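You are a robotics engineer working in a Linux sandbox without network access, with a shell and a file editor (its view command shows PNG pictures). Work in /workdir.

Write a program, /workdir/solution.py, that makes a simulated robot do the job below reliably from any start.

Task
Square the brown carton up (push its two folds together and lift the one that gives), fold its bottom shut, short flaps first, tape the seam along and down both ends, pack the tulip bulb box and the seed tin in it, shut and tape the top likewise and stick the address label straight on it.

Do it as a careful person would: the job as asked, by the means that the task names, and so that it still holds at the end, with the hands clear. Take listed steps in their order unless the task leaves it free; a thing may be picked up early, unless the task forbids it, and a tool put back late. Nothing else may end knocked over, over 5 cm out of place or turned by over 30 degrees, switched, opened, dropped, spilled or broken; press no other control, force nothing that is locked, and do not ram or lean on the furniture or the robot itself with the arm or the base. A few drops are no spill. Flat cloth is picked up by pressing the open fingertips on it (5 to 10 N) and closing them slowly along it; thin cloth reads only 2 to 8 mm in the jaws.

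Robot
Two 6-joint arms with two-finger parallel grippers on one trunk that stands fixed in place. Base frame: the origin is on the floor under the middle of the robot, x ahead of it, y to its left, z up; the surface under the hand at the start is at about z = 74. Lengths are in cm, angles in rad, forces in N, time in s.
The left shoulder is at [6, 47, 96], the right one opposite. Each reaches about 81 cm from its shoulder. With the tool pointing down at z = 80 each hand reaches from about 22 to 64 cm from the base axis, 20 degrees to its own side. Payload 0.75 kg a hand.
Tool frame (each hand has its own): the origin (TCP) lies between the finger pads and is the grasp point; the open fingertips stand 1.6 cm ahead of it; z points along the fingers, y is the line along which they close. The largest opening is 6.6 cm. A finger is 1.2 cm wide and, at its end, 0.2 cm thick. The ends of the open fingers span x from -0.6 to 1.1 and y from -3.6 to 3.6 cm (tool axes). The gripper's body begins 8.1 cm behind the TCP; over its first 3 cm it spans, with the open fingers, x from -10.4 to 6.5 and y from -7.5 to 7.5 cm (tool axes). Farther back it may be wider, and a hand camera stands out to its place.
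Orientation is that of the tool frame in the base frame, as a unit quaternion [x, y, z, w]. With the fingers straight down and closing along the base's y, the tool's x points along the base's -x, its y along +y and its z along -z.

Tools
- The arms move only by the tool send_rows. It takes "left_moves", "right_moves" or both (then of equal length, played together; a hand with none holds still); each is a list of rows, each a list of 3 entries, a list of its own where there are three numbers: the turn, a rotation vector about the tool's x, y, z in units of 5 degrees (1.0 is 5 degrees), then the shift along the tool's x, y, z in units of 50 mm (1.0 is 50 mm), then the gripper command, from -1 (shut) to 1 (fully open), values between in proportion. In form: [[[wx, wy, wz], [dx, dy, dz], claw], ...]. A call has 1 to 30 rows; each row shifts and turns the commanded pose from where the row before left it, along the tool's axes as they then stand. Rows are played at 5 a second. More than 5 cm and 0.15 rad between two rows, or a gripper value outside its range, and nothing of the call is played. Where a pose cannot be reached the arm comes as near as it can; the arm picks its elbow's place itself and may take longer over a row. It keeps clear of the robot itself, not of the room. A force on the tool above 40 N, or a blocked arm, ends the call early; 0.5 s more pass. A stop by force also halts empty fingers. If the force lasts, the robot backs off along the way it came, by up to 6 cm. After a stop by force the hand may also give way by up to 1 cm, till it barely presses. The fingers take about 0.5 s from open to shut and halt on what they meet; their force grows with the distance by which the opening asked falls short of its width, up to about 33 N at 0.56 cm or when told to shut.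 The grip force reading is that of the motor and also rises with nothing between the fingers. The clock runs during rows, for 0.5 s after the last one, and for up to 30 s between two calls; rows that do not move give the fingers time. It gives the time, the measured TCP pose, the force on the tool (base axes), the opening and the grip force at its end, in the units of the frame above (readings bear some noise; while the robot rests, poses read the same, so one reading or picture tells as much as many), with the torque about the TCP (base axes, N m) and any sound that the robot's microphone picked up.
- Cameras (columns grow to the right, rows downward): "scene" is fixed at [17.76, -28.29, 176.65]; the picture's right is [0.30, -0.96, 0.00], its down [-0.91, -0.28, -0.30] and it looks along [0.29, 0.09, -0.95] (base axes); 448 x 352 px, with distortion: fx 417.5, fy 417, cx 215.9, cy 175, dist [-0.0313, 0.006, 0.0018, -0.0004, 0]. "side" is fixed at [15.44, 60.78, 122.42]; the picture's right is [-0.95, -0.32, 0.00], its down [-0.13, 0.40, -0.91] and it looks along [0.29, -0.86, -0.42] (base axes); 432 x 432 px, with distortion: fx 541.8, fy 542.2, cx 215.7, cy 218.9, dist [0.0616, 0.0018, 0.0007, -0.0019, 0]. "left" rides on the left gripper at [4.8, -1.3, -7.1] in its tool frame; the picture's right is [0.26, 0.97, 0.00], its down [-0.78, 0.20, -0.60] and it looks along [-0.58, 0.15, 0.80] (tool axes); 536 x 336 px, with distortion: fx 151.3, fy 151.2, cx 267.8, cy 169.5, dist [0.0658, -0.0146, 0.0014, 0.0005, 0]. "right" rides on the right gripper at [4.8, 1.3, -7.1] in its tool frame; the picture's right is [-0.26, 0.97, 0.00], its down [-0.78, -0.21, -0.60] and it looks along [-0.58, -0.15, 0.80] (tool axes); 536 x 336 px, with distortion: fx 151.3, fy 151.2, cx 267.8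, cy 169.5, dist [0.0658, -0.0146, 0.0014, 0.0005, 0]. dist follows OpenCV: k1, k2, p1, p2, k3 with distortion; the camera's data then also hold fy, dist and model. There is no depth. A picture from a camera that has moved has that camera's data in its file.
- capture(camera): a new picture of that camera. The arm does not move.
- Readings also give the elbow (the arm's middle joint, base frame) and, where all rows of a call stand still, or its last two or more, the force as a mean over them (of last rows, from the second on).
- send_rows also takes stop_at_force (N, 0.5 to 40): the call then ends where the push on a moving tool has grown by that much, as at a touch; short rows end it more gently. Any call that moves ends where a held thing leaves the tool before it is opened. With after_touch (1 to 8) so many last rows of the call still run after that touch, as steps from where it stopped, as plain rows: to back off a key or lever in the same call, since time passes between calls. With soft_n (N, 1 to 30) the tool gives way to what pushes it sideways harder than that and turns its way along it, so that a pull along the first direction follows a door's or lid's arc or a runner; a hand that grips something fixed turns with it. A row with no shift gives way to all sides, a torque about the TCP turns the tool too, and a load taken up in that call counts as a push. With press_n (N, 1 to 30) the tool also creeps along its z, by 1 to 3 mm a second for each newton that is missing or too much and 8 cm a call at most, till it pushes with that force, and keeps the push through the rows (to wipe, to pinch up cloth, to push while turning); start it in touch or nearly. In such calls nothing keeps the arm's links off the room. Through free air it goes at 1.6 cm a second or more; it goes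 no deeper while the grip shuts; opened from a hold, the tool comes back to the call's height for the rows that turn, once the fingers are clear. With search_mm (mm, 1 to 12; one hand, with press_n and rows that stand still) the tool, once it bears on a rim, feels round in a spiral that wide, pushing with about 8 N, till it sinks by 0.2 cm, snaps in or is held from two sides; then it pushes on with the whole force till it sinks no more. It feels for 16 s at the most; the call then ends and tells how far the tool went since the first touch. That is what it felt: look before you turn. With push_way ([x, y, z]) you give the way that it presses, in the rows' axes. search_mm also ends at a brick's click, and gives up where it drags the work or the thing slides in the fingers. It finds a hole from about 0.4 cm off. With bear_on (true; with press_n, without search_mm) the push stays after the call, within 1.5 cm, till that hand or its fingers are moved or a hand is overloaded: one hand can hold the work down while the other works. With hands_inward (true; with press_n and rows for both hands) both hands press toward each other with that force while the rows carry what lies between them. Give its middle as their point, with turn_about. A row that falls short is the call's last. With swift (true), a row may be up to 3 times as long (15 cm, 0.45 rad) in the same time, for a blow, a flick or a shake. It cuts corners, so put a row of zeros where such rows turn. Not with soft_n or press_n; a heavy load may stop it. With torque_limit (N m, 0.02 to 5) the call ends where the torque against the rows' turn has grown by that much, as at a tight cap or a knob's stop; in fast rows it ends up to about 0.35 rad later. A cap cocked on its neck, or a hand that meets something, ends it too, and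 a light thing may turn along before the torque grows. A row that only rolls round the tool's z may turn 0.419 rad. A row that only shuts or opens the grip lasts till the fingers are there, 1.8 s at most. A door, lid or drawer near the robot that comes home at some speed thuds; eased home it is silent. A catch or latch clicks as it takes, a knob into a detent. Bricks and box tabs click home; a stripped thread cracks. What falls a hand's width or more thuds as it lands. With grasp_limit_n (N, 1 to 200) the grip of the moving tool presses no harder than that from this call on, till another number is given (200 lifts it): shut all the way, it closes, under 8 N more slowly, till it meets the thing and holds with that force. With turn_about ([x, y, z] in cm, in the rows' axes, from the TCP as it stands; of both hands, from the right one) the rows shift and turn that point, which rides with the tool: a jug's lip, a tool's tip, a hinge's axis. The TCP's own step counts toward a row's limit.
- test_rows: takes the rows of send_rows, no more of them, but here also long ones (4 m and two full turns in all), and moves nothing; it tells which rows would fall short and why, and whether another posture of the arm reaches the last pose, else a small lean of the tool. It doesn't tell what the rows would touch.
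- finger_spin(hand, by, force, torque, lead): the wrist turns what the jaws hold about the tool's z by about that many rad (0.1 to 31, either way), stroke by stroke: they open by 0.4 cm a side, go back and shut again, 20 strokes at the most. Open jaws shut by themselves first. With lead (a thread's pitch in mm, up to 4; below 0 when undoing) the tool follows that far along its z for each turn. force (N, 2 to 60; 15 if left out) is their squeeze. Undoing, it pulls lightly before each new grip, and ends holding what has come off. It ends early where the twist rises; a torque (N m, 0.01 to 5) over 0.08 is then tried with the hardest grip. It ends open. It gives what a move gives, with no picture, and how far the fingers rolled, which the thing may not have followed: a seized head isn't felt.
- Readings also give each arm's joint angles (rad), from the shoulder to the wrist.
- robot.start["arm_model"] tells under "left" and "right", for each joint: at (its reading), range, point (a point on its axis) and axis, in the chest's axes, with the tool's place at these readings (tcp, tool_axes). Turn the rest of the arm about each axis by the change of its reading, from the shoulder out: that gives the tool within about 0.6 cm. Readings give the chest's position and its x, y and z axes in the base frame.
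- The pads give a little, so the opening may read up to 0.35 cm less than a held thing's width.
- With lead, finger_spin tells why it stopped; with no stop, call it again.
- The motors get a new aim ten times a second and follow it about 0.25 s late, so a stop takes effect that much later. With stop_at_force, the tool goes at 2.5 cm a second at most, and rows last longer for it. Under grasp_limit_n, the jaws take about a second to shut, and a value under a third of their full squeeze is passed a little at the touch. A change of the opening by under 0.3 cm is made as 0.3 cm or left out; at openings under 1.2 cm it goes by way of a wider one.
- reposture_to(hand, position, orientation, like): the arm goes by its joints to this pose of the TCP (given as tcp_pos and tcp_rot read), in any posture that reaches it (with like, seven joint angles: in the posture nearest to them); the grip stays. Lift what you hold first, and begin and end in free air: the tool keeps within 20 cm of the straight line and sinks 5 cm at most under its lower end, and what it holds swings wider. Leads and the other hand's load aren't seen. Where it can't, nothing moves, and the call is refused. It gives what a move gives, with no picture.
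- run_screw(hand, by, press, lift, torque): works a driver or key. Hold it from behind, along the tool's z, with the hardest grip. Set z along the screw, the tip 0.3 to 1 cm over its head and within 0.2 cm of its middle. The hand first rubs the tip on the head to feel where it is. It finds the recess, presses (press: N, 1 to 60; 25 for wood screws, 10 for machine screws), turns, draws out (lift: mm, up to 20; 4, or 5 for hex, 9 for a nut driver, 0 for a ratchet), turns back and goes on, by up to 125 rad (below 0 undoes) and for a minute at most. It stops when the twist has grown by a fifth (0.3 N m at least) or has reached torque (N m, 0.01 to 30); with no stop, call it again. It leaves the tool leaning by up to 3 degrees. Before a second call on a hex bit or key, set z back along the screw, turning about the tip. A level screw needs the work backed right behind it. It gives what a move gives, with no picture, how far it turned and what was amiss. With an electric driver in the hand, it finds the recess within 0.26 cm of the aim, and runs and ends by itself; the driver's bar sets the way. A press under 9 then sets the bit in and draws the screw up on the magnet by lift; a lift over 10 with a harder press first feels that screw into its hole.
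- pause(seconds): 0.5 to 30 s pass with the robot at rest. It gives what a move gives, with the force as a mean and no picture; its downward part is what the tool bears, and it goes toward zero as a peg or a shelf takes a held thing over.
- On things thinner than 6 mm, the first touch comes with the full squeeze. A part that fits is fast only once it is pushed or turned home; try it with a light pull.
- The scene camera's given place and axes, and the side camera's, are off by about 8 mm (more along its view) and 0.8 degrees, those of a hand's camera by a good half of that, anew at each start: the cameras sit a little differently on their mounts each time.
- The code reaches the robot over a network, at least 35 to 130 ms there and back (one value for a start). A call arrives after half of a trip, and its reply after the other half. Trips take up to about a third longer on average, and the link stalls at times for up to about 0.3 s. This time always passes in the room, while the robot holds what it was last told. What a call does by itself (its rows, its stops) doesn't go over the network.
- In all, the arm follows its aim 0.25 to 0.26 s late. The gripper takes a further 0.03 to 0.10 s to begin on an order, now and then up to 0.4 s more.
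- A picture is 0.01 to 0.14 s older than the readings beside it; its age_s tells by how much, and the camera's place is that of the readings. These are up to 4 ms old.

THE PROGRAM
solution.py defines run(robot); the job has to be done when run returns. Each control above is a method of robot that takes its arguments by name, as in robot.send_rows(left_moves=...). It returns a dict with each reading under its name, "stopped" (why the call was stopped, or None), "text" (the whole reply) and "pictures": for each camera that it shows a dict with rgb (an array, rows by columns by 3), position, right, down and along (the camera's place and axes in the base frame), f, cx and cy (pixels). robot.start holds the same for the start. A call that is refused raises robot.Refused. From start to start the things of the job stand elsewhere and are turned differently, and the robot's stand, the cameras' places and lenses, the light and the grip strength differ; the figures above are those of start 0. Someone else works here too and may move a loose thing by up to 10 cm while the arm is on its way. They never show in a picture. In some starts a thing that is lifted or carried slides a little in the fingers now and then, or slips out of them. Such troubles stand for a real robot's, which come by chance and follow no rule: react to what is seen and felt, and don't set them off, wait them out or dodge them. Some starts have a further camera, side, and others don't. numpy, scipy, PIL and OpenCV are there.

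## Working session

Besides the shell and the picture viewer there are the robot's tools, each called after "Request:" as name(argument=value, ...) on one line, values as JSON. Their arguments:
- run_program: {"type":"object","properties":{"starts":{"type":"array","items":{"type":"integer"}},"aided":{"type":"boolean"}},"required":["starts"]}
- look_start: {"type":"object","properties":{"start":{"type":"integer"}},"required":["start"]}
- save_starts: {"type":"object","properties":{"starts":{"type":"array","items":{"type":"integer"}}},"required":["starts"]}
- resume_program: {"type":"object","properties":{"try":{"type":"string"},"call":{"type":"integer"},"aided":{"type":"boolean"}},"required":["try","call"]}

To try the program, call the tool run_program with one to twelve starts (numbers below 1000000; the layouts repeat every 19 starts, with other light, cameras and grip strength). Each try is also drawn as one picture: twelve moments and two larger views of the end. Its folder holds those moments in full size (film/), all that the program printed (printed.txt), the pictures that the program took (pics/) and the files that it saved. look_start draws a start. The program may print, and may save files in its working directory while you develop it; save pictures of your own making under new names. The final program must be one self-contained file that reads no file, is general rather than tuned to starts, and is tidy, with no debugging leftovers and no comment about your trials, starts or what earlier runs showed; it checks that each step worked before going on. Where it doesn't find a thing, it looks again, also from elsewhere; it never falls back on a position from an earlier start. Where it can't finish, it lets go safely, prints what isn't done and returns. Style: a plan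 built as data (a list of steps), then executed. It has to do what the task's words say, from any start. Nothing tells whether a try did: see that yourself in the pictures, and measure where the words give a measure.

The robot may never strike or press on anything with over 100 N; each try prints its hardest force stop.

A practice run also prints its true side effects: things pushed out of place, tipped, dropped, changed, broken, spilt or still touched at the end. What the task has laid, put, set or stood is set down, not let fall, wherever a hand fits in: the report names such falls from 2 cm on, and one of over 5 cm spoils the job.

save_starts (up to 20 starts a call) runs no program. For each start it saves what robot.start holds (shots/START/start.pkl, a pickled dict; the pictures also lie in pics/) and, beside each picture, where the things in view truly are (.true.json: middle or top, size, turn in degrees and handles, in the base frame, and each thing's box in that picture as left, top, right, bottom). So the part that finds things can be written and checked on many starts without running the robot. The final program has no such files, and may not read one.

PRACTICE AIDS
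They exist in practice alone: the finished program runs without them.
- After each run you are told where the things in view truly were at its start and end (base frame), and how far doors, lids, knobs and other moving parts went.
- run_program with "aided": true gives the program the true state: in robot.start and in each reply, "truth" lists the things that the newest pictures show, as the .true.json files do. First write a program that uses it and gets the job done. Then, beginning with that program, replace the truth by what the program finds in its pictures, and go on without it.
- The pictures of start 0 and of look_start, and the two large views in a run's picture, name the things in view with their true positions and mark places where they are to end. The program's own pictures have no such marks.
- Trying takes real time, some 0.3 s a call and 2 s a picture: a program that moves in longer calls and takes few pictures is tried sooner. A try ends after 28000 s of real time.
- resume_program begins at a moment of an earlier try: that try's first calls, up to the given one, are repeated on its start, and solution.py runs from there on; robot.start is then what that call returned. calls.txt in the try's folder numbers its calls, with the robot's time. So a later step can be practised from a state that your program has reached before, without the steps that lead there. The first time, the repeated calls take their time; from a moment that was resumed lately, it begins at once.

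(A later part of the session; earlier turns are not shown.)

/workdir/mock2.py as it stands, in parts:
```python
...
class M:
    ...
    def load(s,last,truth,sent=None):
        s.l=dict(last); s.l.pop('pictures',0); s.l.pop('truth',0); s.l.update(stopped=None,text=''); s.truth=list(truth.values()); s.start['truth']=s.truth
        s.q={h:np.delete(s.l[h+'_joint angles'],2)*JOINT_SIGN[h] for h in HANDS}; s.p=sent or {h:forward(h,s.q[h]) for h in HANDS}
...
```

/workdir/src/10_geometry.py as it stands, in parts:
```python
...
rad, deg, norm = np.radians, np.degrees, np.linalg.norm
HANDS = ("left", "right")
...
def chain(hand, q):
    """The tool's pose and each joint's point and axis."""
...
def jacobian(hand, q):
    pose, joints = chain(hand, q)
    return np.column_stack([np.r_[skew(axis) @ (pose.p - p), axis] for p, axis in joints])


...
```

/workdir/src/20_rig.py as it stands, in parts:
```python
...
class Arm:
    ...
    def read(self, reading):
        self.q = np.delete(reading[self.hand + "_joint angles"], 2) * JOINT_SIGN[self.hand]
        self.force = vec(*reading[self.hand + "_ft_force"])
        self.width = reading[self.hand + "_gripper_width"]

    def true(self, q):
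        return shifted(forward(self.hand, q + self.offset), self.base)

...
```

```bash
cd /workdir && cat src/10_geometry.py src/20_rig.py
```

```text
"""Pack a carton with two soft arms: square it, shut and tape it, fill it, label it.

Lengths are in cm, forces in N; angles are in degrees wherever a pose is written down.
"""
from collections import namedtuple

import cv2
import numpy as np
from scipy import ndimage
from scipy.optimize import least_squares
from scipy.spatial.transform import Rotation

# ---------------------------------------------------------------- geometry

X, Y, Z = np.eye(3)
rad, deg, norm = np.radians, np.degrees, np.linalg.norm
HANDS = ("left", "right")
TABLE = 74.0
FINGERTIP = 1.6  # how far the fingertips stand ahead of the TCP

Pose = namedtuple("Pose", "p R")


class Trouble(Exception):
    """A step did not work."""


class Stopped(Trouble):
    """The robot ended a move early."""


def vec(*values):
    return np.array(values, float)


def unit(v):
    return np.asarray(v, float) / norm(v)


def skew(v):
    return np.cross(np.eye(3), v)


def rot(rotvec):
    return cv2.Rodrigues(np.asarray(rotvec, float))[0]


def rotvec(R):
    return Rotation.from_matrix(R).as_rotvec()


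def turn(axis, degrees):
    return rot(rad(degrees) * axis)


def heading(azimuth):
    return vec(np.cos(rad(azimuth)), np.sin(rad(azimuth)), 0)


def azimuth(v):
    return deg(np.arctan2(v[1], v[0]))


def wrap(angle, period=360.0):
    return (angle + period / 2) % period - period / 2


def aim(az, pitch, roll=0.0):
    """Tool pointing along az, pitch below level; at roll 0 the jaws close level, bulky side up."""
    return turn(Z, az) @ turn(Y, 90 + pitch) @ turn(Z, roll)


def frame(z, x):
    z = unit(z)
    x = unit(x - z * (x @ z))
    return np.column_stack([x, np.cross(z, x), z])


def tip(p, R):
    """The TCP pose that puts the middle of the fingertips at p."""
    return Pose(p - FINGERTIP * R[:, 2], R)


def tip_of(pose):
    return pose.p + FINGERTIP * pose.R[:, 2]


def shifted(pose, by):
    return Pose(pose.p + by, pose.R)


def between(a, b, s):
    return Pose(a.p + s * (b.p - a.p), a.R @ rot(s * rotvec(a.R.T @ b.R)))


def gap(a, b):
    """Distance (cm) and angle (rad) between two poses."""
    return norm(b.p - a.p), norm(rotvec(a.R.T @ b.R))


# ---------------------------------------------------------------- kinematics

SHOULDER = {"left": vec(6, 47, 96), "right": vec(6, -47, 96)}
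JOINT_SIGN = {"left": vec(-1, 1, 1, -1, 1, -1), "right": np.ones(6)}
JOINT_LOW = vec(-3.054, -1.815, 0.35, -3.054, -1.832, -3.054)
JOINT_HIGH = vec(3.054, 1.221, 3.106, 3.054, 2.199, 3.054)
UPPER_ARM, FOREARM, HAND = vec(5.955, 0, 30), 30.0, 20.0
STIFFNESS = vec(43, 265, 227, 10.4, 37.1, 10.4)  # N m / rad
FRICTION = rad(vec(0.05, 0.5, 0.3, 0.15, 0.2, 0.15))  # how far a joint rests short of its aim
SAG = rad(vec(0, 0.25, 0.2, 0, 0, 0))


def chain(hand, q):
    """The tool's pose and each joint's point and axis."""
    p, R, joints = SHOULDER[hand], np.eye(3), []
    links = (0 * X, UPPER_ARM, FOREARM * X, 0 * X, 0 * X, HAND * X)
    for axis, angle, link in zip((Z, Y, Y, X, Y, X), q - vec(0, 0, np.pi / 2, 0, 0, 0), links):
        joints.append((p, R @ axis))
        R = R @ rot(angle * axis)
        p = p + R @ link
    return Pose(p, R @ turn(Y, 90)), joints


def forward(hand, q):
    return chain(hand, q)[0]


def jacobian(hand, q):
    pose, joints = chain(hand, q)
    return np.column_stack([np.r_[skew(axis) @ (pose.p - p), axis] for p, axis in joints])


def postures(hand, pose):
    """Both sets of joint angles that give this pose; none if it is out of reach."""
    w = pose.p - HAND * pose.R[:, 2] - SHOULDER[hand]
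    upper, bend, d = norm(UPPER_ARM), np.arctan2(UPPER_ARM[0], UPPER_ARM[2]), norm(w)
    if not 8 < d < upper + FOREARM:
        return []
    q0 = np.arctan2(w[1], w[0])
    q1 = np.arctan2(norm(w[:2]), w[2]) - np.arccos((upper**2 + d**2 - FOREARM**2) / (2 * upper * d)) - bend
    q2 = np.pi + bend - np.arccos((upper**2 + FOREARM**2 - d**2) / (2 * upper * FOREARM))
    M = (rot(q0 * Z) @ rot((q1 + q2 - np.pi / 2) * Y)).T @ pose.R @ turn(Y, -90)
    q3, q4, q5 = np.arctan2(M[1, 0], -M[2, 0]), np.arccos(np.clip(M[0, 0], -1, 1)), np.arctan2(M[0, 1], M[0, 2])
    flip = wrap(vec(q3, q5) + np.pi, 2 * np.pi)
    return [vec(q0, q1, q2, q3, q4, q5), vec(q0, q1, q2, flip[0], -q4, flip[1])]


def inverse(hand, pose, near):
    """The joint angles for this pose that follow on from near, or None."""
    found = [near + wrap(q - near, 2 * np.pi) for q in postures(hand, pose)]
    return min(found, key=lambda q: np.abs(q - near).sum(), default=None)


def room(q):
    """How far (rad) the nearest joint limit is."""
    return -9.0 if q is None else min((q - JOINT_LOW).min(), (JOINT_HIGH - q).min())


# ---------------------------------------------------------------- moving the arms

class Arm:
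    """One arm: what calibration found out about it, and what it was last told."""

    def __init__(self, hand, reading):
        self.hand = hand
        self.offset = np.zeros(6)  # true joint angles less their readings
        self.base = np.zeros(3)  # shift of the whole arm
        self.mount = np.zeros(6)  # shift and turn of its camera, in the camera's axes
        self.grip = 1.0
        self.push = np.zeros(3)  # force that the tool is to exert, a load's weight included
        self.restart(reading)

    def restart(self, reading):
        """Take up from where the arm has come to rest."""
        self.read(reading)
        self.goal, self.sent = self.q.copy(), forward(self.hand, self.q)
        self.drag, self.trim, self.adrift = np.zeros(6), np.zeros(6), True

    def read(self, reading):
        self.q = np.delete(reading[self.hand + "_joint angles"], 2) * JOINT_SIGN[self.hand]
        self.force = vec(*reading[self.hand + "_ft_force"])
        self.width = reading[self.hand + "_gripper_width"]

    def true(self, q):
        return shifted(forward(self.hand, q + self.offset), self.base)

    @property
    def pose(self):
        return self.true(self.q)

    @property
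    def target(self):
        return self.true(self.goal)

    def solve(self, pose, near):
        q = inverse(self.hand, shifted(pose, -self.base), near + self.offset)
        return None if q is None else q - self.offset

    def leeway(self, q, path):
        """The least room to the joint limits along a path begun in posture q."""
        least = room(q)
        for a, b in zip(path, path[1:]):
            count = int(max(vec(*gap(a, b)) / (3, 0.1))) + 1
            for i in range(1, count + 1):
                before, q = q, self.solve(between(a, b, i / count), q)
                if q is None:
                    return -9.0
                least = min(least, room(q), 0.6 - np.abs(q - before).max())
        return least

    def posture(self, path):
        """The leeway and joint angles of the best posture to begin a path in."""
        options = [q - self.offset for q in postures(self.hand, shifted(path[0], -self.base))]
        rated = [(self.leeway(q, path), q) for q in options]
        return max(rated, key=lambda r: min(r[0], 0.15) - 0.01 * np.abs(r[1] - self.goal).sum(), default=(-9.0, None))

    def order(self, goal):
        """The pose to command so that the joints get to goal, given friction and the push."""
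        self.drag = np.clip(self.drag + (goal - self.goal) / FRICTION.clip(rad(0.2)), -1, 1)
        self.goal = goal
        give = jacobian(self.hand, goal)[:3].T @ self.push / 100 / STIFFNESS
        q = goal - SAG + FRICTION * self.drag + self.trim + give
        return forward(self.hand, np.clip(q, JOINT_LOW + 0.005, JOINT_HIGH - 0.005))

    def row(self, pose):
        before, self.sent = self.sent, pose
        spin, shift = rotvec(before.R.T @ pose.R), before.R.T @ (pose.p - before.p)
        return [(spin / rad(5)).tolist(), (shift / 5).tolist(), float(self.grip)]


class Rig:
    """Moves both arms through true poses."""

    def __init__(self, robot):
        self.robot = robot
        self.arms = {hand: Arm(hand, robot.start) for hand in HANDS}
        self.left, self.right = self.arms.values()

    def note(self, reading, hands):
        for arm in self.arms.values():
            arm.read(reading)
        if reading["stopped"]:
            for hand in hands:
                self.arms[hand].restart(reading)
            raise Stopped(reading["stopped"])

    def play(self, tracks, hold=0, push=None, **options):
        """Play equally long lists of joint angles, changing over to the given pushes on the way."""
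        arms = [self.arms[hand] for hand in tracks]
        pushes = [(arm.push, (push or {}).get(arm.hand, arm.push)) for arm in arms]
        rows, count = {hand: [] for hand in tracks}, len(tracks[arms[0].hand])
        for i in range(count):
            for arm, (before, after) in zip(arms, pushes):
                arm.push = before + (after - before) * (i + 1) / count
            legs = [(arm.sent, arm.order(tracks[arm.hand][i])) for arm in arms]
            parts = int(max(max(vec(*gap(*leg)) / (4.9, 0.147)) for leg in legs)) + 1
            for arm, leg in zip(arms, legs):
                rows[arm.hand] += [arm.row(between(*leg, (k + 1) / parts)) for k in range(parts)]
        for arm in arms:
            rows[arm.hand] += [arm.row(arm.sent)] * hold
        for i in range(0, len(rows[arms[0].hand]), 30):
            moves = {hand + "_moves": rows[hand][i:i + 30] for hand in rows}
            self.note(self.robot.send_rows(**moves, **options), rows)

    def move(self, step=3.0, swing=0.11, left=None, right=None, **options):
        """Go straight through a pose or list of poses, by step cm and swing rad a row at most."""
        paths = {hand: [self.arms[hand].target] + ([path] if isinstance(path, Pose) else list(path))
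                 for hand, path in zip(HANDS, (left, right)) if path is not None}
        tracks = {hand: [self.arms[hand].goal] for hand in paths}
        for i in range(min(map(len, paths.values())) - 1):
            count = int(max(max(vec(*gap(*path[i:i + 2])) / (step, swing)) for path in paths.values()) + 0.999)
            for hand, path in paths.items():
                for k in range(max(count, 1)):
                    q = self.arms[hand].solve(between(*path[i:i + 2], (k + 1) / max(count, 1)), tracks[hand][-1])
                    if room(q) < 0:
                        raise Trouble(f"the {hand} hand cannot reach {path[i + 1].p.round()}")
                    tracks[hand].append(q)
        self.play({hand: track[1:] for hand, track in tracks.items()}, **options)

    def swing(self, **goals):
        """Go by the joints to these angles."""
        tracks = {}
        for hand, q in goals.items():
            arm = self.arms[hand]
            arm.trim = np.zeros(6)
            if arm.adrift or q[4] * arm.goal[4] < 0:
                self.reposture(arm, q)
            else:
                tracks[hand] = (arm.goal, q)
        if tracks:
            count = 1
            for hand, (a, b) in tracks.items():
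                way = [forward(hand, q) for q in np.linspace(a, b, 9)]
                need = [8 * max(vec(*gap(*leg)) / (4.4, 0.135)) for leg in zip(way, way[1:])]
                count = max(count, int(max(*need, np.abs(b - a).max() / 0.2)) + 1)
            self.play({hand: np.linspace(a, b, count + 1)[1:] for hand, (a, b) in tracks.items()})

    def reposture(self, arm, q):
        arm.sent = arm.order(q)
        try:
            reading = self.robot.reposture_to(
                hand=arm.hand, position=arm.sent.p.tolist(),
                orientation=Rotation.from_matrix(arm.sent.R).as_quat().tolist(),
                like=np.insert(q * JOINT_SIGN[arm.hand], 2, 0).tolist())
        except self.robot.Refused as refusal:
            arm.restart(self.robot.pause(seconds=0.5))
            raise Trouble(f"the {arm.hand} arm cannot change its posture: {refusal}") from None
        arm.adrift = False
        self.note(reading, [arm.hand])

    def fly(self, **paths):
        """Go by the joints to the first pose of each path, in a posture that can follow the rest."""
        goals = {}
        for hand, path in paths.items():
            path = [path] if isinstance(path, Pose) else list(path)
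            leeway, goals[hand] = self.arms[hand].posture(path)
            if leeway < 0:
                raise Trouble(f"the {hand} hand cannot work at {path[0].p.round()}")
        self.swing(**goals)

    def stay(self, *hands, rows=1, **options):
        self.play({hand: [self.arms[hand].goal] * rows for hand in hands}, **options)

    def jaws(self, rows=3, limit=None, **grips):
        for hand, grip in grips.items():
            self.arms[hand].grip = grip
        self.stay(*grips, rows=rows, **({} if limit is None else {"grasp_limit_n": limit}))

    def settle(self, *hands, within=0.15, tries=3):
        """In free air, take out what friction has left of the last move."""
        for _ in range(tries):
            off = [hand for hand in hands if gap(self.arms[hand].pose, self.arms[hand].target)[0] > within]
            if not off:
                return
            for arm in map(self.arms.get, off):
                error = arm.goal - arm.q
                way = np.where(np.abs(error) > rad(0.08), np.sign(error), 0)
                arm.drag = np.where(way != 0, way, arm.drag)
                arm.trim = np.clip(arm.trim + 0.8 * error * np.abs(way), -rad(1.5), rad(1.5))
            self.stay(*off, rows=2)
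```

```bash
cd /workdir && cat src/30_camera.py dev.py mk.py e.py mock2.py
```

```text
# ---------------------------------------------------------------- pictures and calibration

CELL = 0.25  # cell size of top views
PARK = {"left": vec(-0.35, -0.85, 2.25, 0, 1.55, -0.35), "right": vec(-0.8, -0.75, 2.15, 0, 1.55, -0.8)}
SURVEY = {  # joint angles that show each hand camera the table in many ways
    "left": [(-1.0, 0.35, 1.6, 0.6, 0.7, -1.85), (-0.78, 0.35, 1.4, -0.1, 1.2, -0.85),
             (-1.0, 0.7, 1.05, -0.8, 0.6, -0.7), (-0.9, 0.25, 1.6, -0.05, 1.0, 0.2),
             (-0.45, 0.05, 1.95, -0.85, 1.05, 0.9), (-1.1, 0.45, 1.25, 0.05, 1.3, 1.4),
             (-0.76, 0.3, 1.5, -0.1, 1.15, 2.1), (-0.8, 0.4, 1.35, -0.75, 0.7, 2.6)],
    "right": [(0.15, -0.24, 2.17, 0.0, 1.17, -1.9), (0.8, -0.05, 1.95, -0.1, 1.05, -1.2),
              (0.5, 0.05, 2.05, 0.85, 0.9, -0.1), (0.65, -0.05, 2.1, -0.45, 0.9, 0.5),
              (-0.05, -0.2, 2.3, 1.25, 1.4, 0.85), (-0.3, -0.2, 2.25, 1.05, 1.0, 1.4),
              (0.9, 0.5, 1.1, -0.2, 1.4, 1.65), (0.7, 0.1, 1.6, 0.0, 1.35, 2.3)]}


class Picture:
    """A picture with its camera's place."""

    def __init__(self, data):
        self.rgb = np.asarray(data["rgb"])
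        self.log = np.log(self.rgb.astype(np.float32) + 12)
        self.p = vec(*data["position"])
        self.R = frame(vec(*data["along"]), vec(*data["right"]))
        self.K = np.array([[data["f"], 0, data["cx"]], [0, data.get("fy", data["f"]), data["cy"]], [0, 0, 1]])
        self.dist = vec(*data.get("dist", [0] * 5))

    def nudge(self, by):
        self.p, self.R = self.p + by[:3], rot(by[3:]) @ self.R

    def pixel(self, points):
        local = (np.asarray(points) - self.p) @ self.R
        x, y = np.moveaxis(local[..., :2] / np.maximum(local[..., 2:], 1e-3), -1, 0)
        k1, k2, p1, p2, k3 = self.dist
        r = np.minimum(x * x + y * y, 4.5)
        gain = 1 + r * (k1 + r * (k2 + r * k3))
        bent = [x * gain + 2 * p1 * x * y + p2 * (r + 2 * x * x), y * gain + p1 * (r + 2 * y * y) + 2 * p2 * x * y]
        return np.stack(bent, -1) * np.diag(self.K)[:2] + self.K[:2, 2]

    def ray(self, pixels):
        pixels = np.asarray(pixels, float)
        flat = cv2.undistortPoints(pixels.reshape(-1, 1, 2), self.K, self.dist).reshape(pixels.shape)
        return np.concatenate([flat, np.ones_like(flat[..., :1])], -1) @ self.R.T

    def ground(self, pixels, z):
        """Where the rays through these pixels meet height z."""
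        ray = self.ray(pixels)
        return self.p + ray * (z - self.p[2]) / ray[..., 2:]

    def sample(self, image, points):
        """The image's values at a two-dimensional array of points."""
        where = np.clip(self.pixel(points), -9, 2000).astype(np.float32)
        return cv2.remap(image, where[..., 0], where[..., 1], cv2.INTER_LINEAR)


def floor_grid(z=TABLE):
    x, y = np.meshgrid(np.arange(85, 10, -CELL), np.arange(50, -85, -CELL), indexing="ij")
    return np.stack([x, y, np.full_like(x, z)], -1)


def morph(mask, operation, radius):
    size = 2 * int(radius) + 1
    disk = cv2.getStructuringElement(cv2.MORPH_ELLIPSE, (size, size))
    return cv2.morphologyEx(mask.astype(np.uint8), operation, disk) > 0


def largest(mask):
    labels, count = ndimage.label(mask)
    return labels == 1 + np.argmax(np.bincount(labels.ravel())[1:]) if count else mask


def blur(image, sigma):
    return cv2.GaussianBlur(image.astype(np.float32), (0, 0), sigma)


def is_green(log):
    return (log[..., 1] - log[..., 0] > 0.13) & (log[..., 1] - log[..., 2] > 0.05)


def is_brown(log):
    warmth = log[..., 0] - log[..., 1]
    return (warmth > 0.08) & (warmth < 0.45) & (log[..., 1] - log[..., 2] > 0.2)


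def table_map(scene):
    """Points on the table and the flat carton, and which of them are that."""
    points = floor_grid()
    log = scene.sample(scene.log, points)
    card = morph(largest(morph(is_brown(log), cv2.MORPH_OPEN, 4)), cv2.MORPH_CLOSE, 8)
    wood = largest(morph(is_green(log), cv2.MORPH_CLOSE, 2))
    points[..., 2] += blur(morph(card, cv2.MORPH_DILATE, 1), 2)
    return points, morph(morph(wood | card, cv2.MORPH_CLOSE, 3), cv2.MORPH_ERODE, 4)


def drift(points, camera):
    """How what is seen at points of a level plane drifts as the camera shifts and turns."""
    ray = points - camera
    move = np.concatenate([np.broadcast_to(np.eye(3), (len(ray), 3, 3)), np.cross(np.eye(3), ray[:, None])], 1)
    return move[..., :2] - ray[:, None, :2] * move[..., 2:] / ray[:, None, 2:]


def mismatch(scene, picture, flat, points, usable, scale):
    """Normal equations, in both cameras' poses, of the difference between their top views."""
    ray = points - picture.p
    near = norm(ray, axis=-1)
    seen = (usable & (picture.sample(flat, points) > 0.9) & (-ray[..., 2] > 0.33 * near)).astype(np.float32)
    if seen.sum() * CELL**2 < 300:
        return None
    crop = ndimage.find_objects(seen.astype(int))[0]
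    points, seen, shrink = points[crop], seen[crop], max(1, int(scale / CELL / 1.2))

    def small(image):
        size = (image.shape[1] // shrink, image.shape[0] // shrink)
        return cv2.resize(image.astype(np.float32), size, interpolation=cv2.INTER_AREA)

    weight, cells = small(seen), small(points)
    cell, inside = abs(cells[0, 0, 0] - cells[1, 0, 0]), weight > 0.9

    def features(source):
        log = small(source.sample(source.log, points) * seen[..., None])
        hue, light, wide = (blur(layer, k * scale / cell) / np.maximum(blur(weight, k * scale / cell), 1e-3) for
                            layer, k in ((log[..., 0] - log[..., 1], 1), (log.mean(-1), 1), (log.mean(-1), 3)))
        return np.stack([hue, light - wide], -1)

    ours, theirs = features(picture), features(scene)
    slope = -np.stack(np.gradient((ours + theirs) / 2, axis=(0, 1)), -1)[inside] / cell
    ours, theirs, cells = ours[inside], theirs[inside], cells[inside].astype(float)
    error = ours - theirs * np.clip((ours.std(0) + 0.01) / (theirs.std(0) + 0.01), 0.7, 1.4)
    error -= np.median(error, 0)
    J = np.einsum("nfk,npk->nfp", slope, np.concatenate([drift(cells, picture.p), -drift(cells, scene.p)], 1))
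    noise = np.maximum(1.5 * np.median(np.abs(error), 0), 0.008) + 0.25 * scale * norm(slope, axis=-1)
    trust = np.minimum(1, 30 / small(near[crop])[inside])[:, None] * cell / max(scale, 0.5)
    weighted = (J * (trust**2 / 30 / (noise**2 + 0.25 * error**2))[..., None]).reshape(-1, 12)
    return weighted.T @ J.reshape(-1, 12), weighted.T @ error.ravel(), np.corrcoef(ours[:, 0], theirs[:, 0])[0, 1]


def register(scene, picture, points, usable):
    """Move a hand picture's camera till its top view matches the scene's; give the fit's weights."""
    soft = blur(picture.log, 0.7)
    flat = morph(morph(is_green(soft) | is_brown(soft), cv2.MORPH_CLOSE, 2), cv2.MORPH_ERODE, 1).astype(np.float32)
    given, prior = Pose(picture.p, picture.R), np.diag(vec(1.5, 1.5, 1.5, 0.1, 0.1, 0.1) ** -2)
    for scale in (2.5, 1.2, 0.6, 0.3):
        for gain in (1.5, 1.5, 1.5, 1, 1):
            found = mismatch(scene, picture, flat, points, usable, scale)
            if found is None:
                return None
            H, slope, likeness = found
            moved = np.r_[picture.p - given.p, rotvec(picture.R @ given.R.T)]
            picture.nudge(gain * np.linalg.solve(H[:6, :6] + prior, slope[:6] - prior @ moved))
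    return H if likeness > 0.8 else None


class Eyes:
    """Takes pictures and knows where the cameras truly are."""

    def __init__(self, rig):
        self.rig = rig
        self.scene_error = np.zeros(6)
        self.mounts = {}
        for hand, arm in rig.arms.items():
            picture, tool = Picture(rig.robot.start["pictures"][hand]), forward(hand, arm.q)
            self.mounts[hand] = Pose(tool.R.T @ (picture.p - tool.p), tool.R.T @ picture.R)

    def capture(self, camera):
        return Picture(self.rig.robot.capture(camera=camera)["pictures"][camera])

    def joints(self, hand, picture):
        """The joint readings that go with a hand picture."""
        R = picture.R @ self.mounts[hand].R.T
        return inverse(hand, Pose(picture.p - R @ self.mounts[hand].p, R), self.rig.arms[hand].q)

    def camera(self, arm, q):
        tool, mount = arm.true(q), self.mounts[arm.hand]
        R = tool.R @ mount.R
        return Pose(tool.p + tool.R @ mount.p + R @ arm.mount[:3], R @ rot(arm.mount[3:]))

    def look(self, camera="scene"):
        picture = self.capture(camera)
        if camera == "scene":
            picture.nudge(self.scene_error)
        else:
            picture.p, picture.R = self.camera(self.rig.arms[camera], self.joints(camera, picture))
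        return picture

    def survey(self, hand):
        """Find the hand camera's place, as the scene camera has it, in many postures."""
        scene, shots = self.capture("scene"), []
        for q in SURVEY[hand]:
            self.rig.swing(**{hand: vec(*q)})
            self.rig.stay(hand, rows=2)
            picture = self.capture(hand)
            shots.append((picture, self.joints(hand, picture)))
        self.rig.swing(**{hand: PARK[hand]})
        points, usable = table_map(scene)
        fits = [(picture, q, register(scene, picture, points, usable)) for picture, q in shots]
        return [(hand, q, Pose(picture.p, picture.R), H) for picture, q, H in fits if H is not None]

    def calibrate(self, views):
        """Fit the joints' offsets and the cameras' errors to surveyed views; give each view's misfit."""
        spread = np.r_[0.5, 0.5, 0.8, rad([0.5] * 3), np.tile(
            np.r_[rad([1.2, 0.4, 0.4, 3, 2, 2]), [0.15] * 3, 0.35, 0.35, 0.6, rad([0.35] * 3)], 2)]
        slack = np.diag(vec(0.1, 0.1, 0.1, 0.002, 0.002, 0.002) ** 2)
        terms = [(np.linalg.solve(H[:6, :6], H[:6, 6:]),
                  np.linalg.cholesky(np.linalg.inv(np.linalg.inv(H[:6, :6]) + slack)).T) for *_, H in views]

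        def errors(x):
            self.scene_error, *parts = np.split(x * spread, [6, 12, 15, 21, 27, 30])
            for i, arm in enumerate(self.rig.arms.values()):
                arm.offset, arm.base, arm.mount = parts[3 * i:3 * i + 3]
            found = []
            for (hand, q, seen, _), (coupling, weight) in zip(views, terms):
                model = self.camera(self.rig.arms[hand], q)
                error = np.r_[model.p - seen.p, rotvec(model.R @ seen.R.T)]
                found.append(weight @ (error + coupling @ self.scene_error))
            return np.array(found)

        x, trust = np.zeros(len(spread)), np.ones((len(views), 1))
        for _ in range(4):
            x = least_squares(lambda v: np.r_[(trust * errors(v)).ravel(), v], x, method="lm", xtol=1e-3).x
            misfit = (errors(x) ** 2).sum(1)
            trust = (1 + misfit[:, None] / 20) ** -0.5
        return misfit
# ---------------- development harness (not part of the final program)
import os,pickle,base64,zlib,time,traceback
np.set_printoptions(suppress=True,precision=2,linewidth=200)
MOCK=bool(os.environ.get('MOCK'))
class Proxy:
    def __init__(s,robot,n=0): s.r=robot; s.n=n; s.start=robot.start; s.Refused=robot.Refused; s.truth={}; s.all={}; s.t=0; s.log=[]; s.note(robot.start)
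    def note(s,r):
        if isinstance(r.get('truth'),list) and r['truth']: s.truth={t['name']:t for t in r['truth']}; s.all.update(s.truth)
        if 'left_tcp_pos' in r: s.last=r; s.t=r.get('t',0)
    def __getattr__(s,k):
        if k.startswith('__') or k=='r': raise AttributeError(k)
        def f(**kw):
            s.n+=1; r=getattr(s.r,k)(**kw); s.note(r)
            ex=[l for l in r.get('text','').split('\n') if 'sound' in l.lower() or 'heard' in l.lower()]
            if ex: print('  [',s.n,ex,']')
            return r
        return f
    def __getstate__(s): return {'n':s.n,'all':s.all,'last':{k:v for k,v in s.last.items() if k!='pictures'}}
def ck(job,name):
    if MOCK: return
    pickle.dump(job,open(f'ck_{name}.pkl','wb')) if False else open(f'ck_{name}.bin','wb').write(zlib.compress(dumps(job)))
    print(f'== {name} call {job.rig.robot.n} t {job.rig.robot.t}')
class _P(pickle.Pickler):
    def persistent_id(s,o):
        if isinstance(o,type) and globals().get(o.__name__) is o and o.__module__==__name__: return o.__name__
class _U(pickle.Unpickler):
    def persistent_load(s,n): return globals()[n]
def dumps(o):
    import io; f=io.BytesIO(); _P(f).dump(o); return f.getvalue()
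def restore(robot):
    import io; job=_U(io.BytesIO(zlib.decompress(base64.b64decode(SAVED)))).load(); old=job.rig.robot.__dict__
    if MOCK: robot.load(old['last'],old['all'],{h:a.sent for h,a in job.rig.arms.items()})
    job.rig.robot=Proxy(robot,old['n']); job.rig.robot.all={**old['all'],**job.rig.robot.all}; job.rig.robot.last=old['last']; return job
def show(job,*hands,tag=''):
    for h in hands:
        a=job.rig.arms[h]; p,t=a.pose,a.target
        print(f' {tag}{h[0]} tip',tip_of(t).round(1),'err',(tip_of(p)-tip_of(t)).round(2),deg(rotvec(p.R@t.R.T)).round(1),'F',a.force.round(0),'w',a.width)
def tbox(T):
    T={k[13:]:v for k,v in T.items() if k.startswith('brown carton')}
    ax=lambda **S:unit(sum(s*vec(*T[n.replace('_',' ')]['axis']) for n,s in S.items() if n.replace('_',' ') in T))
    a=ax(left_wall=-1,right_wall=-1,back_wall=-1)
    e=ax(front_bottom_flap=-1,back_bottom_flap=1,front_top_flap=1,back_top_flap=-1)
    u=ax(left_bottom_flap=1,right_bottom_flap=-1,left_top_flap=-1,right_top_flap=1)
    c=np.mean([vec(*T[n]['centre'])+d for n,d in (('left wall',10.68*e),('right wall',-10.68*e),('back wall',-7.68*u),('',7.68*u)) if n in T],0)
    e=unit(e-a*(a@e)); return c,np.column_stack([e,a,np.cross(e,a)]),deg(np.arccos(e@u))
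def state(job,*cams,tag=''):
    r=job.rig.robot; T={}
    for c in cams or ('scene','side'): r.truth={}; r.capture(camera=c); T.update(r.truth)
    r.truth=T
    s=' '.join(f"{n[13:].replace(' wall','W').replace(' bottom flap','B').replace(' top flap','T')}={t['now']:.0f}" for n,t in sorted(T.items()) if "now" in t and (abs(t["now"])>2.5 or "wall" in n) and n[13:] not in ("back wall","right wall"))
    try: c,R,th=tbox(T); s+=f" c={c.round(1)} yaw={azimuth(R[:,0]):.0f} ez={R[2,0]:.2f} a={R[:,1].round(2)}"
    except Exception: pass
    print('   ',tag,s); return T
# mk.py EXP [RUN CKNAME] : build solution.py from src/*.py + dev.py + EXP; dry-run it
import sys,glob,base64,subprocess,os
s=''.join(open(f).read() for f in sorted(glob.glob('src/[0-8]*.py')))+open('dev.py').read(); a=sys.argv[2:]
if len(a)==2:
    d=glob.glob(f'runs/{int(a[0]):03d}_*' if a[0].isdigit() else f'runs/{a[0]}')[0]
    s+=f"SAVED={base64.b64encode(open(f'{d}/ck_{a[1]}.bin','rb').read())!r}\n"
    print(os.path.basename(d),[l for l in open(d+'/printed.txt') if l.startswith(f'== {a[1]} ')][-1:])
open('solution.py','w').write(s+open(sys.argv[1]).read())
subprocess.run(['python3','mock2.py',a[0] if len(a)==1 else '0'])
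class Job: pass
def run(robot):
    job=Job(); job.rig=rig=Rig(Proxy(robot)); job.eyes=eyes=Eyes(rig); D=[]
    play=rig.play
    def logged(tracks,**k):
        q0={h:rig.arms[h].q.copy() for h in tracks}; play(tracks,**k)
        for h in tracks:
            a=rig.arms[h]; r=rig.robot.last; D.append(dict(h=h,q0=q0[h],goal=a.goal,qc=inverse(h,a.sent,a.goal),q=a.q,drag=a.drag,F=a.force,M=r[h+'_moment']))
    rig.play=logged
    rig.swing(**PARK); print(rig.robot.t,[deg(a.q-a.goal) for a in rig.arms.values()],[a.pose.p for a in rig.arms.values()])
    state(job,'scene'); t=time.process_time()
    V=eyes.survey('left')+eyes.survey('right')
    if not MOCK:
        print(len(V),eyes.calibrate(V).round(0),time.process_time()-t); print(eyes.scene_error[:3],deg(eyes.scene_error[3:]))
    for a in rig.arms.values(): print(deg(a.offset),a.base,a.mount[:3],deg(a.mount[3:]))
    del rig.play; ck(job,'cal'); rig.play=logged
    rig.fly(left=tip(vec(35,0,95),aim(-60,60)),right=tip(vec(40,-30,95),aim(0,90)))
    for d in ((0,0,-7),(0,0,6),(5,0,0),(-3,-5,-5),(0,8,0),(-6,0,4)):
        rig.move(**{h:shifted(a.target,vec(*d)) for h,a in rig.arms.items()}); s=[(a.pose.p-a.target.p).round(2) for a in rig.arms.values()]; n=rig.robot.n
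        rig.settle(*HANDS); print(d,*s,'->',*[(a.pose.p-a.target.p).round(2) for a in rig.arms.values()],rig.robot.n-n)
    if not MOCK: pickle.dump(D,open('id.pkl','wb'))
import sys,pickle,json,numpy as np,runpy,os,io,contextlib,traceback
os.environ['MOCK']='1'
ns=runpy.run_path('solution.py'); globals().update({k:ns[k] for k in 'Pose rot rad deg inverse room JOINT_SIGN HANDS Rotation forward vec norm'.split()})
class M:
    class Refused(Exception): pass
    def __init__(s,a):
        s.start=pickle.load(open(f'shots/{a}/start.pkl','rb')); s.start['truth']=json.load(open(f'shots/{a}/pics/000_scene.true.json'))['things']
        s.load(s.start,{t['name']:t for t in s.start['truth']}); s.n=0; s.m=9; s.rows=0
    def load(s,last,truth,sent=None):
        s.l=dict(last); s.l.pop('pictures',0); s.l.pop('truth',0); s.l.update(stopped=None,text=''); s.truth=list(truth.values()); s.start['truth']=s.truth
        s.q={h:np.delete(s.l[h+'_joint angles'],2)*JOINT_SIGN[h] for h in HANDS}; s.p=sent or {h:forward(h,s.q[h]) for h in HANDS}
    def send_rows(s,**k):
        for h in HANDS:
            for w,d,g in k.get(h+'_moves',[]):
                assert norm(d)<=1.0001 and norm(w)*rad(5)<=0.1501 and abs(g)<=1,(w,d,g)
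                p,R=s.p[h]; s.p[h]=Pose(p+R@np.array(d)*5,R@rot(np.array(w)*rad(5))); s.q[h]=inverse(h,s.p[h],s.q[h]); s.m=min(s.m,room(s.q[h])); s.rows+=1
                s.l[h+'_gripper_width']=3.3*(g+1)
            s.l[h+'_joint angles']=list(np.insert(s.q[h]*JOINT_SIGN[h],2,0))
        s.n+=1; return dict(s.l)
    def reposture_to(s,hand,position,orientation,like):
        s.p[hand]=Pose(np.array(position),Rotation.from_quat(orientation).as_matrix()); s.q[hand]=np.delete(like,2)*JOINT_SIGN[hand]; return s.send_rows()
    def capture(s,camera): return {'pictures':s.start['pictures'],'truth':s.truth}
    def pause(s,seconds): return dict(s.l)
m=M(sys.argv[1]); o=io.StringIO()
try:
    with contextlib.redirect_stdout(o): ns['run'](m)
    print('mock ok, calls',m.n,'rows',m.rows,'min room',round(m.m,3))
except Exception as e:
    print(o.getvalue()[-300:]); print(''.join(traceback.format_exception(e)[2:])[-700:])
if os.environ.get('V'): print(o.getvalue())
```

Request:
run_program(starts=[4], aided=true)

```text
start 4: the program ran to its end; ended at 114 s after 78 calls; force stops 0; side effects: none; picture: runs/022_start4/film.png
truly, at the start (base frame, cm): brown carton middle [36.9, -9.4, 74.2], turned -96.0 degrees; tulip bulb box middle [34.3, 11.4, 77.5], turned -30.0 degrees; brown carton inside top [32.4, -8.9, 81.8], turned -96.0 degrees; seed tin middle [30.4, 23.0, 77.7], turned 141.0 degrees; address label middle [55.1, 17.2, 81.5], turned -88.0 degrees; brown carton left wall middle [37.2, -6.4, 74.8], turned to 2.0 degrees (shut 90.0, open 0.0); brown carton left bottom flap middle [28.8, -5.5, 74.8], turned to 0.0 degrees (shut 90.0, open 0.0); brown carton front bottom flap middle [28.0, -8.4, 74.2], turned to 0.0 degrees (shut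 90.0, open 0.0); brown carton back wall middle [35.3, -24.3, 75.1], turned to 178.0 degrees (shut 90.0, open 0.0); brown carton left top flap middle [45.6, -7.3, 74.8], turned to 0.0 degrees (shut 90.0, open 0.0); brown carton back bottom flap middle [26.4, -23.3, 75.1], turned to 0.0 degrees (shut 90.0, open 0.0); brown carton front top flap middle [45.7, -10.3, 74.2], turned to 0.0 degrees (shut 90.0, open 0.0); brown carton right wall middle [35.0, -27.3, 74.4], turned to 2.0 degrees (shut 90.0, open 0.0); brown carton back top flap middle [44.1, -25.2, 75.1], turned to 0.0 degrees (shut 90.0, open 0.0); brown carton right bottom flap middle [26.5, -26.4, 74.4], turned to -0.0 degrees (shut 90.0, open 0.0); label feeder middle [57.7, 17.3, 77.7], turned -88.0 degrees
truly, at the end (base frame, cm): brown carton middle [36.9, -9.4, 74.2], turned -96.0 degrees; tulip bulb box middle [34.3, 11.4, 77.5], turned -30.0 degrees; brown carton inside top [32.4, -8.9, 81.8], turned -96.0 degrees; seed tin middle [30.4, 23.0, 77.7], turned 141.0 degrees; address label middle [55.1, 17.2, 81.5], turned -88.0 degrees; brown carton back wall middle [35.3, -24.3, 75.1], turned to 178.0 degrees (shut 90.0, open 0.0); brown carton right wall middle [35.0, -27.3, 74.4], turned to 2.0 degrees (shut 90.0, open 0.0); brown carton back top flap middle [44.1, -25.2, 75.1], turned to 0.0 degrees (shut 90.0, open 0.0); brown carton right top flap middle [43.4, -28.2, 74.4], turned to -0.0 degrees (shut 90.0, open 0.0); brown carton left bottom flap middle [28.8, -5.5, 74.8], turned to 0.0 degrees (shut 90.0, open 0.0); brown carton back bottom flap middle [26.4, -23.3, 75.1], turned to 0.0 degrees (shut 90.0, open 0.0); brown carton right bottom flap middle [26.5, -26.4, 74.4], turned to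 -0.0 degrees (shut 90.0, open 0.0); brown carton left wall middle [37.2, -6.4, 74.8], turned to 2.0 degrees (shut 90.0, open 0.0); brown carton front bottom flap middle [28.0, -8.4, 74.2], turned to 0.0 degrees (shut 90.0, open 0.0); brown carton left top flap middle [45.6, -7.3, 74.8], turned to 0.0 degrees (shut 90.0, open 0.0); brown carton front top flap middle [45.7, -10.3, 74.2], turned to 0.0 degrees (shut 90.0, open 0.0)
truly, parts that move: brown carton left wall turns from 90 (shut) to 0 (open) degrees: 2 at the start, 2 to 2 on the way, 2 at the end; brown carton left bottom flap turns from 90 (shut) to 0 (open) degrees: 0 at the start, 0 to 0 on the way, 0 at the end; brown carton front bottom flap turns from 90 (shut) to 0 (open) degrees: 0 at the start, 0 to 0 on the way, 0 at the end; brown carton back wall turns from 90 (shut) to 0 (open) degrees: 178 at the start, 178 to 178 on the way, 178 at the end; brown carton left top flap turns from 90 (shut) to 0 (open) degrees: 0 at the start, 0 to 0 on the way, 0 at the end; brown carton back bottom flap turns from 90 (shut) to 0 (open) degrees: 0 at the start, 0 to 0 on the way, 0 at the end; brown carton front top flap turns from 90 (shut) to 0 (open) degrees: 0 at the start, 0 to 0 on the way, 0 at the end; brown carton right wall turns from 90 (shut) to 0 (open) degrees: 2 at the start, 2 to 2 on the way, 2 at the end
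4.7 [array([ 0.23, -0.4 ,  0.17, -0.29,  0.  ,  0.46]), array([ 0.52, -0.34,  0.11, -0.17,  0.  ,  0.46])] [array([ 19.75,  41.94, 105.74]), array([ 18.04, -59.26, 107.51])]
solution.py:37: RuntimeWarning: invalid value encountered in divide
  return np.asarray(v, float) / norm(v)
     
16 [ 5.  1.  2.  2. 14.  7.  1.  1.  2.  1.  1.  3.  3.  4.  4.  1.] 13.803175485
[ 0.53  0.24 -0.69] [ 0.09 -0.32 -1.05]
[-2.36  0.23 -0.13  4.49 -3.03 -1.33] [-0.12 -0.08 -0.06] [ 0.07 -0.24  0.72] [ 0.24 -0.19 -0.2 ]
[-0.98  0.25 -0.34  0.33  2.27 -1.48] [ 0.07  0.06 -0.09] [ 0.18 -0.14  0.63] [-0.27  0.33  0.17]
== cal call 55 t 81.0
(0, 0, -7) [-0.07  0.17 -0.58] [-0.18  0.14 -0.17] -> [-0.13 -0.03 -0.08] [-0.01 -0.04 -0.2 ] 3
(0, 0, 6) [-0.08  0.18 -0.14] [-0.15 -0.19 -0.36] -> [ 0.   -0.    0.14] [-0.09 -0.01 -0.07] 3
(5, 0, 0) [ 0.    0.21 -0.17] [-0.18  0.01 -0.07] -> [ 0.08 -0.05  0.02] [ 0.03  0.11 -0.02] 2
(-3, -5, -5) [-0.3   0.06 -0.13] [0.26 0.32 0.06] -> [ 0.03 -0.11  0.09] [-0.23  0.02 -0.08] 3
(0, 8, 0) [ 0.31 -0.08 -0.32] [-0.07 -0.14  0.27] -> [-0.07  0.01 -0.01] [0.04 0.01 0.02] 2
(-6, 0, 4) [-0.22 -0.17 -0.07] [ 0.11  0.12 -0.15] -> [0.06 0.13 0.11] [ 0.1  -0.04 -0.01] 3
```

```bash
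cd /workdir && sed -n 1,8p runs/022_start4/calls.txt; sed -n 53,58p runs/022_start4/calls.txt; cat > t2.py <<'E'
import pickle,numpy as np
exec(open('src/10_geometry.py').read())
np.set_printoptions(suppress=True,precision=2,linewidth=200)
D=pickle.load(open('runs/022_start4/id.pkl','rb'))
for h in HANDS:
    print(h)
    for d in D:
        if d['h']!=h: continue
        e=deg(d['qc']-d['q']); J=jacobian(h,d['q']); tau=J[:3].T@d['F']/100+J[3:].T@np.array(d['M'])
        print(e,tau,d['drag'].round(0), d['F'])
E
python3 t2.py | awk 'NR%2==0' | head -50
```

```text
1 2.0 s reposture_to
2 4.7 s reposture_to
3 4.8 s capture
4 4.8 s capture
5 8.2 s send_rows
6 9.2 s send_rows
7 9.2 s capture
8 11.2 s send_rows
53 77.1 s send_rows
54 77.2 s capture
55 81.0 s send_rows
56 91.0 s send_rows
57 92.2 s send_rows
58 93.2 s send_rows
[ 0.06  0.02 -1.13  0.84 -0.49 -0.72] [ 0.33  0.57  1.55 -0.23  0.88 -0.05] [-1.  1. -1.  1. -1. -1.] [-2.4  3.5 -0.8]
[ 0.28 -0.61 -0.96 -0.49  0.43  0.44] [0.06 0.52 1.46 0.13 0.78 0.02] [ 1.  1. -1. -1.  1.  1.] [-3.   3.4 -1.4]
[ 0.06 -0.67 -0.56 -0.78 -0.43  0.55] [-1.14 -0.27  1.28  0.12  1.16  0.05] [-1.  1. -1. -1. -1.  1.] [-4.9  6.4  0.2]
[-0.01 -1.72  0.16  0.67  0.09 -0.37] [ 0.28  0.12 -1.63 -0.   -1.27 -0.03] [ 1. -1.  1.  1.  1.  1.] [ 4.1 -4.5 -0.6]
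[ 0.05 -1.61  0.33 -1.07  0.14  0.32] [ 0.46  0.37 -1.42 -0.28 -1.17  0.02] [ 1. -1.  1. -1.  1.  1.] [ 4.8 -3.4 -0.9]
[ 0.01 -0.15 -1.07  0.32  0.09  0.15] [-0.14  0.51  1.93 -0.14  1.31 -0.02] [-1.  1. -1.  1.  1.  1.] [-3.4  5.8 -1.1]
[ 0.11 -1.44 -0.47 -0.49 -0.03  0.26] [-0.08 -0.35 -2.14 -0.05 -1.34  0.05] [ 1. -1.  1. -1. -1.  1.] [ 5.  -5.2  0.9]
[-0.16 -0.44 -0.84 -0.84 -0.49  0.72] [-0.45 -0.08  1.45  0.24  1.09  0.04] [-1.  1. -1. -1. -1.  1.] [-4.2  4.8 -0.4]
[-0.01 -0.35  0.04  0.26  0.31 -0.38] [-0.02 -0.26 -1.29 -0.06 -0.7   0.  ] [ 1. -1.  1.  1.  1. -1.] [ 2.2 -0.9  2.4]
[-0.12 -0.29  0.1   0.04 -0.6  -0.08] [ 0.29 -0.87 -0.86  0.06 -0.25  0.01] [-1.  1.  1. -1. -1.  1.] [ 1.1 -0.7  1.7]
[ 0.1  -1.96 -0.71 -0.31  0.2   0.23] [-0.25  1.36  0.45 -0.05 -0.16 -0.02] [-1. -1. -1. -1.  1.  1.] [ 0.3 -1.5 -3.1]
[ 0.21 -1.7  -1.23 -0.27  0.37  0.34] [ 0.23  1.69  0.92  0.08  0.03 -0.01] [ 1. -1. -1.  1.  1. -1.] [ 0.8 -0.5 -3.4]
[ 0.21 -0.37 -0.27  0.01 -0.09  0.32] [ 0.23 -0.77 -0.81 -0.04 -0.19 -0.05] [ 1.  1.  1.  1. -1. -1.] [ 1.  -0.8  1.8]
[ 0.01 -0.32 -1.28 -0.17  0.23  0.05] [-0.79  0.88  2.   -0.05  1.15  0.03] [ 1.  1. -1. -1.  1.  1.] [-4.5  3.6 -1.5]
[-0.11 -0.42 -0.26 -0.11 -0.2  -0.05] [-0.07 -1.04 -0.66 -0.11 -0.04 -0.04] [-1.  1.  1.  1. -1. -1.] [-0.1 -0.1  2.1]
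[ 0.22 -0.24 -1.2   0.14  0.22  0.18] [-0.59  0.38  1.47 -0.13  0.87 -0.03] [ 1.  1. -1.  1.  1.  1.] [-3.7  3.9 -0.3]
[-0.08 -2.02  0.21  0.08 -0.69 -0.35] [ 0.42  0.47 -1.63  0.11 -1.04  0.08] [ 1. -1.  1. -1. -1.  1.] [ 5.1 -5.2 -1.5]
[-0.22 -1.78 -0.76  0.07 -0.02 -0.18] [ 0.05  1.37  0.79 -0.02  0.03 -0.06] [-1. -1. -1.  1.  1.  1.] [ 0.2 -0.3 -3. ]
[ 0.36 -1.9  -0.82 -0.38 -0.03  0.19] [0.13 1.39 0.93 0.11 0.11 0.04] [ 1. -1. -1. -1.  1.  1.] [ 0.4 -0.1 -3.1]
[-0.01 -0.64 -0.59  0.18 -0.21 -0.19] [ 0.22  0.26  1.41  0.08  0.68 -0.  ] [-1.  1. -1.  1.  1. -1.] [-1.9  4.  -0.7]
[ 0.05  0.02 -0.19  0.11 -0.26 -0.49] [-0.15 -0.31 -0.34 -0.09  0.09  0.01] [ 1.  1.  1.  0. -1. -1.] [ 0.1 -0.5  1.5]
[ 0.28 -0.04 -1.24 -0.21 -0.03  0.38] [-0.23  0.23  1.44  0.03  0.91  0.  ] [ 1.  1. -1. -1. -1.  1.] [-2.5 -3.2 -0.4]
[-0.39 -0.27 -0.07  0.44 -0.03  0.21] [ 0.02 -0.83 -0.53  0.06  0.13 -0.07] [-1.  1.  1.  1. -1.  1.] [-0.2 -0.5  2.3]
[ 0.28 -1.44  0.04 -0.84  0.09  0.38] [-0.06  0.02 -1.47 -0.24 -0.79  0.02] [ 1. -1.  1. -1. -1.  1.] [ 4.5  2.2 -0.1]
[ 0.06 -1.21 -0.13  0.55  0.03  0.67] [-0.6   0.44 -0.95  0.39 -0.91  0.  ] [-1. -1.  1.  1.  1.  1.] [ 4.6  1.  -0.4]
[-0.16 -1.04 -0.67  0.14 -0.09 -0.14] [-0.19  1.    0.88 -0.36 -0.11  0.02] [-1. -1. -1. -1. -1.  1.] [ 0.2 -0.7 -2.9]
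[-0.06 -0.09 -1.36 -0.61  0.31 -0.02] [-0.26  0.85  2.    0.12  1.29 -0.01] [ 1.  1. -1. -1.  1.  1.] [-4.1 -5.3 -2.1]
[-0.34 -1.61 -0.13  0.26  0.26  0.04] [ 0.15 -0.07 -1.84  0.   -1.23 -0.02] [-1. -1.  1.  1. -1.  1.] [4.7 4.4 1.1]
[-1.2  -0.75  0.27  0.32  0.03 -1.18] [ 0.11 -0.15 -1.06  0.16 -0.62  0.01] [-1. -1.  1.  1.  1. -1.] [ 2.1 -1.2  1.9]
[-0.34 -0.03  0.13  0.09 -0.43 -0.14] [ 0.33 -0.74 -0.79  0.14 -0.12 -0.01] [ 1.  1.  1. -1. -1.  1.] [0.5 1.2 2. ]
[-0.05 -1.48  0.07 -0.28 -0.33  0.22] [ 0.26  0.17 -0.95  0.15 -0.62  0.01] [ 1. -1.  1. -1. -1.  1.] [ 2.9  2.3 -0.8]
[ 0.05 -1.42 -1.24 -0.18  0.49  0.22] [-0.31  1.13  0.44 -0.09 -0.37  0.05] [ 1. -1. -1. -1.  1.  1.] [ 1.5  0.  -3.3]
[ 0.24 -1.36 -0.19 -0.18 -0.23  0.05] [-0.04 -0.08 -1.54  0.04 -0.91  0.02] [ 1. -1.  1. -1. -1.  1.] [4.6 2.3 0.5]
[-0.08 -0.15 -1.4  -0.06  0.44 -0.15] [ 0.47  0.61  1.92  0.2   1.02 -0.  ] [-1.  1. -1. -1.  1. -1.] [-5.5 -1.3 -1.6]
[-0.28 -1.62  0.02 -0.01 -0.12 -0.47] [ 0.08  0.16 -1.63  0.02 -1.09  0.01] [-1. -1.  1.  1. -1. -1.] [ 5.5  2.2 -1. ]
[-0.3  -1.68 -0.37 -0.03  0.43 -0.19] [-0.15 -0.21 -1.6  -0.06 -1.05  0.01] [-1. -1.  1. -1.  1.  1.] [ 4.6  1.2 -0.4]
[ 0.08 -0.14 -1.17 -0.02  0.32  0.49] [-0.37  0.43  1.68 -0.17  0.88 -0.  ] [ 1.  1. -1.  1.  1.  1.] [-3.8 -3.2 -0.7]
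[ 0.1  -0.26 -0.87  0.25  0.19 -0.16] [-0.11  0.32  1.57 -0.13  0.83 -0.04] [ 1.  1. -1.  1.  1. -1.] [-4.  -2.7 -0.5]
[ 0.16 -1.75  0.01 -0.11  0.2  -0.02] [-0.44  0.24 -1.72 -0.17 -1.34  0.01] [ 1. -1.  1. -1.  1.  1.] [ 5.9  2.6 -1.1]
```

```bash
cd /workdir && cat > t2.py <<'E'
import pickle,numpy as np
exec(open('src/10_geometry.py').read())
np.set_printoptions(suppress=True,precision=2,linewidth=200)
D=pickle.load(open('runs/022_start4/id.pkl','rb'))
for h in HANDS:
  for j in range(6):
    A=[];b=[]
    for d in D:
        if d['h']!=h or abs(d['goal'][j]-d['q0'][j])<rad(1.5): continue
        pose,J=chain(h,d['q']); p,ax=J[j]
        g=np.cross((J[4][0]+pose.p)/2-p,-Z)@ax/40
        big=min(abs(d['goal'][j]-d['q0'][j])/rad(30),1)
        s=np.sign(d['goal'][j]-d['q0'][j]); A.append([s,s*big,g,1]); b.append(deg(d['qc']-d['q'])[j])
    A=np.array(A);b=np.array(b); x=np.linalg.lstsq(A.T@A+0.01*np.eye(4),A.T@b,rcond=None)[0]; print(h,j,len(b),x,(A@x-b).std().round(2))
E
python3 t2.py; python3 - <<'E'
import json
for t in json.load(open('/workdir/shots/0/pics/000_scene.true.json'))['things']:
    if 'carton ' not in t['name'] or 'left wall' in t['name']: print(t)
E
```

```text
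left 0 14 [0.02 0.02 0.   0.02] 0.1
left 1 15 [ 0.85 -0.   -1.56  0.88] 0.17
left 2 16 [ 0.64 -0.13  1.12 -1.4 ] 0.26
left 3 14 [-0.02  0.52 -2.83  0.02] 0.2
left 4 16 [ 0.26  0.14 -0.04 -0.08] 0.16
left 5 14 [ 0.09  0.26 -0.   -0.14] 0.32
right 0 14 [ 0.16  0.06  0.   -0.14] 0.3
right 1 15 [ 0.7   0.04 -0.88  0.06] 0.14
right 2 15 [ 0.46  0.31 -0.21 -0.47] 0.18
right 3 7 [ 0.    0.45 -1.37 -0.09] 0.13
right 4 15 [ 0.22 -0.09  0.83  0.12] 0.2
right 5 14 [ 0.27  0.17 -0.   -0.2 ] 0.29
{'name': 'brown carton', 'centre': [43.0, -22.6, 74.2], 'size': [21.0, 10.1, 0.4], 'yaw': -95.0, 'tilt': 0, 'foot_top_z': [74.0, 74.3]}
{'name': 'tulip bulb box', 'centre': [40.0, 0.0, 77.5], 'size': [13.0, 5.2, 7.0], 'yaw': 1.0, 'tilt': 0, 'foot_top_z': [74.0, 81.0], 'box': [109, 148, 151, 210]}
{'name': 'seed tin', 'centre': [44.1, 11.4, 77.7], 'size': [5.5, 5.5, 7.5], 'yaw': -57.0, 'tilt': 0, 'foot_top_z': [74.0, 81.5], 'box': [80, 136, 109, 166]}
{'name': 'address label', 'centre': [60.1, -1.1, 81.5], 'size': [7.6, 11.4, 0.0], 'yaw': -90.0, 'tilt': 0, 'foot_top_z': [81.4, 81.6], 'box': [139, 80, 183, 128]}
{'name': 'label feeder', 'centre': [62.7, -1.1, 77.7], 'size': [12.0, 11.8, 7.5], 'yaw': -90.0, 'tilt': 0, 'foot_top_z': [74.0, 81.5], 'box': [137, 70, 196, 130]}
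{'name': 'brown carton left wall', 'centre': [43.3, -19.6, 74.8], 'moves': 'turns', 'axis': [-1.0, 0.08, 0.0], 'pivot': [42.7, -27.0, 74.9], 'now': 2.0, 'shut_open': [90.0, 0.0], 'box': [176, 167, 245, 221]}
{'name': 'red tape gun', 'centre': [49.5, -60.9, 76.9], 'size': [30.7, 12.5, 5.8], 'yaw': -7.0, 'tilt': 0, 'foot_top_z': [74.0, 79.8], 'handles': [[40.0, -61.4, 76.9]], 'box': [358, 168, 425, 281]}
```

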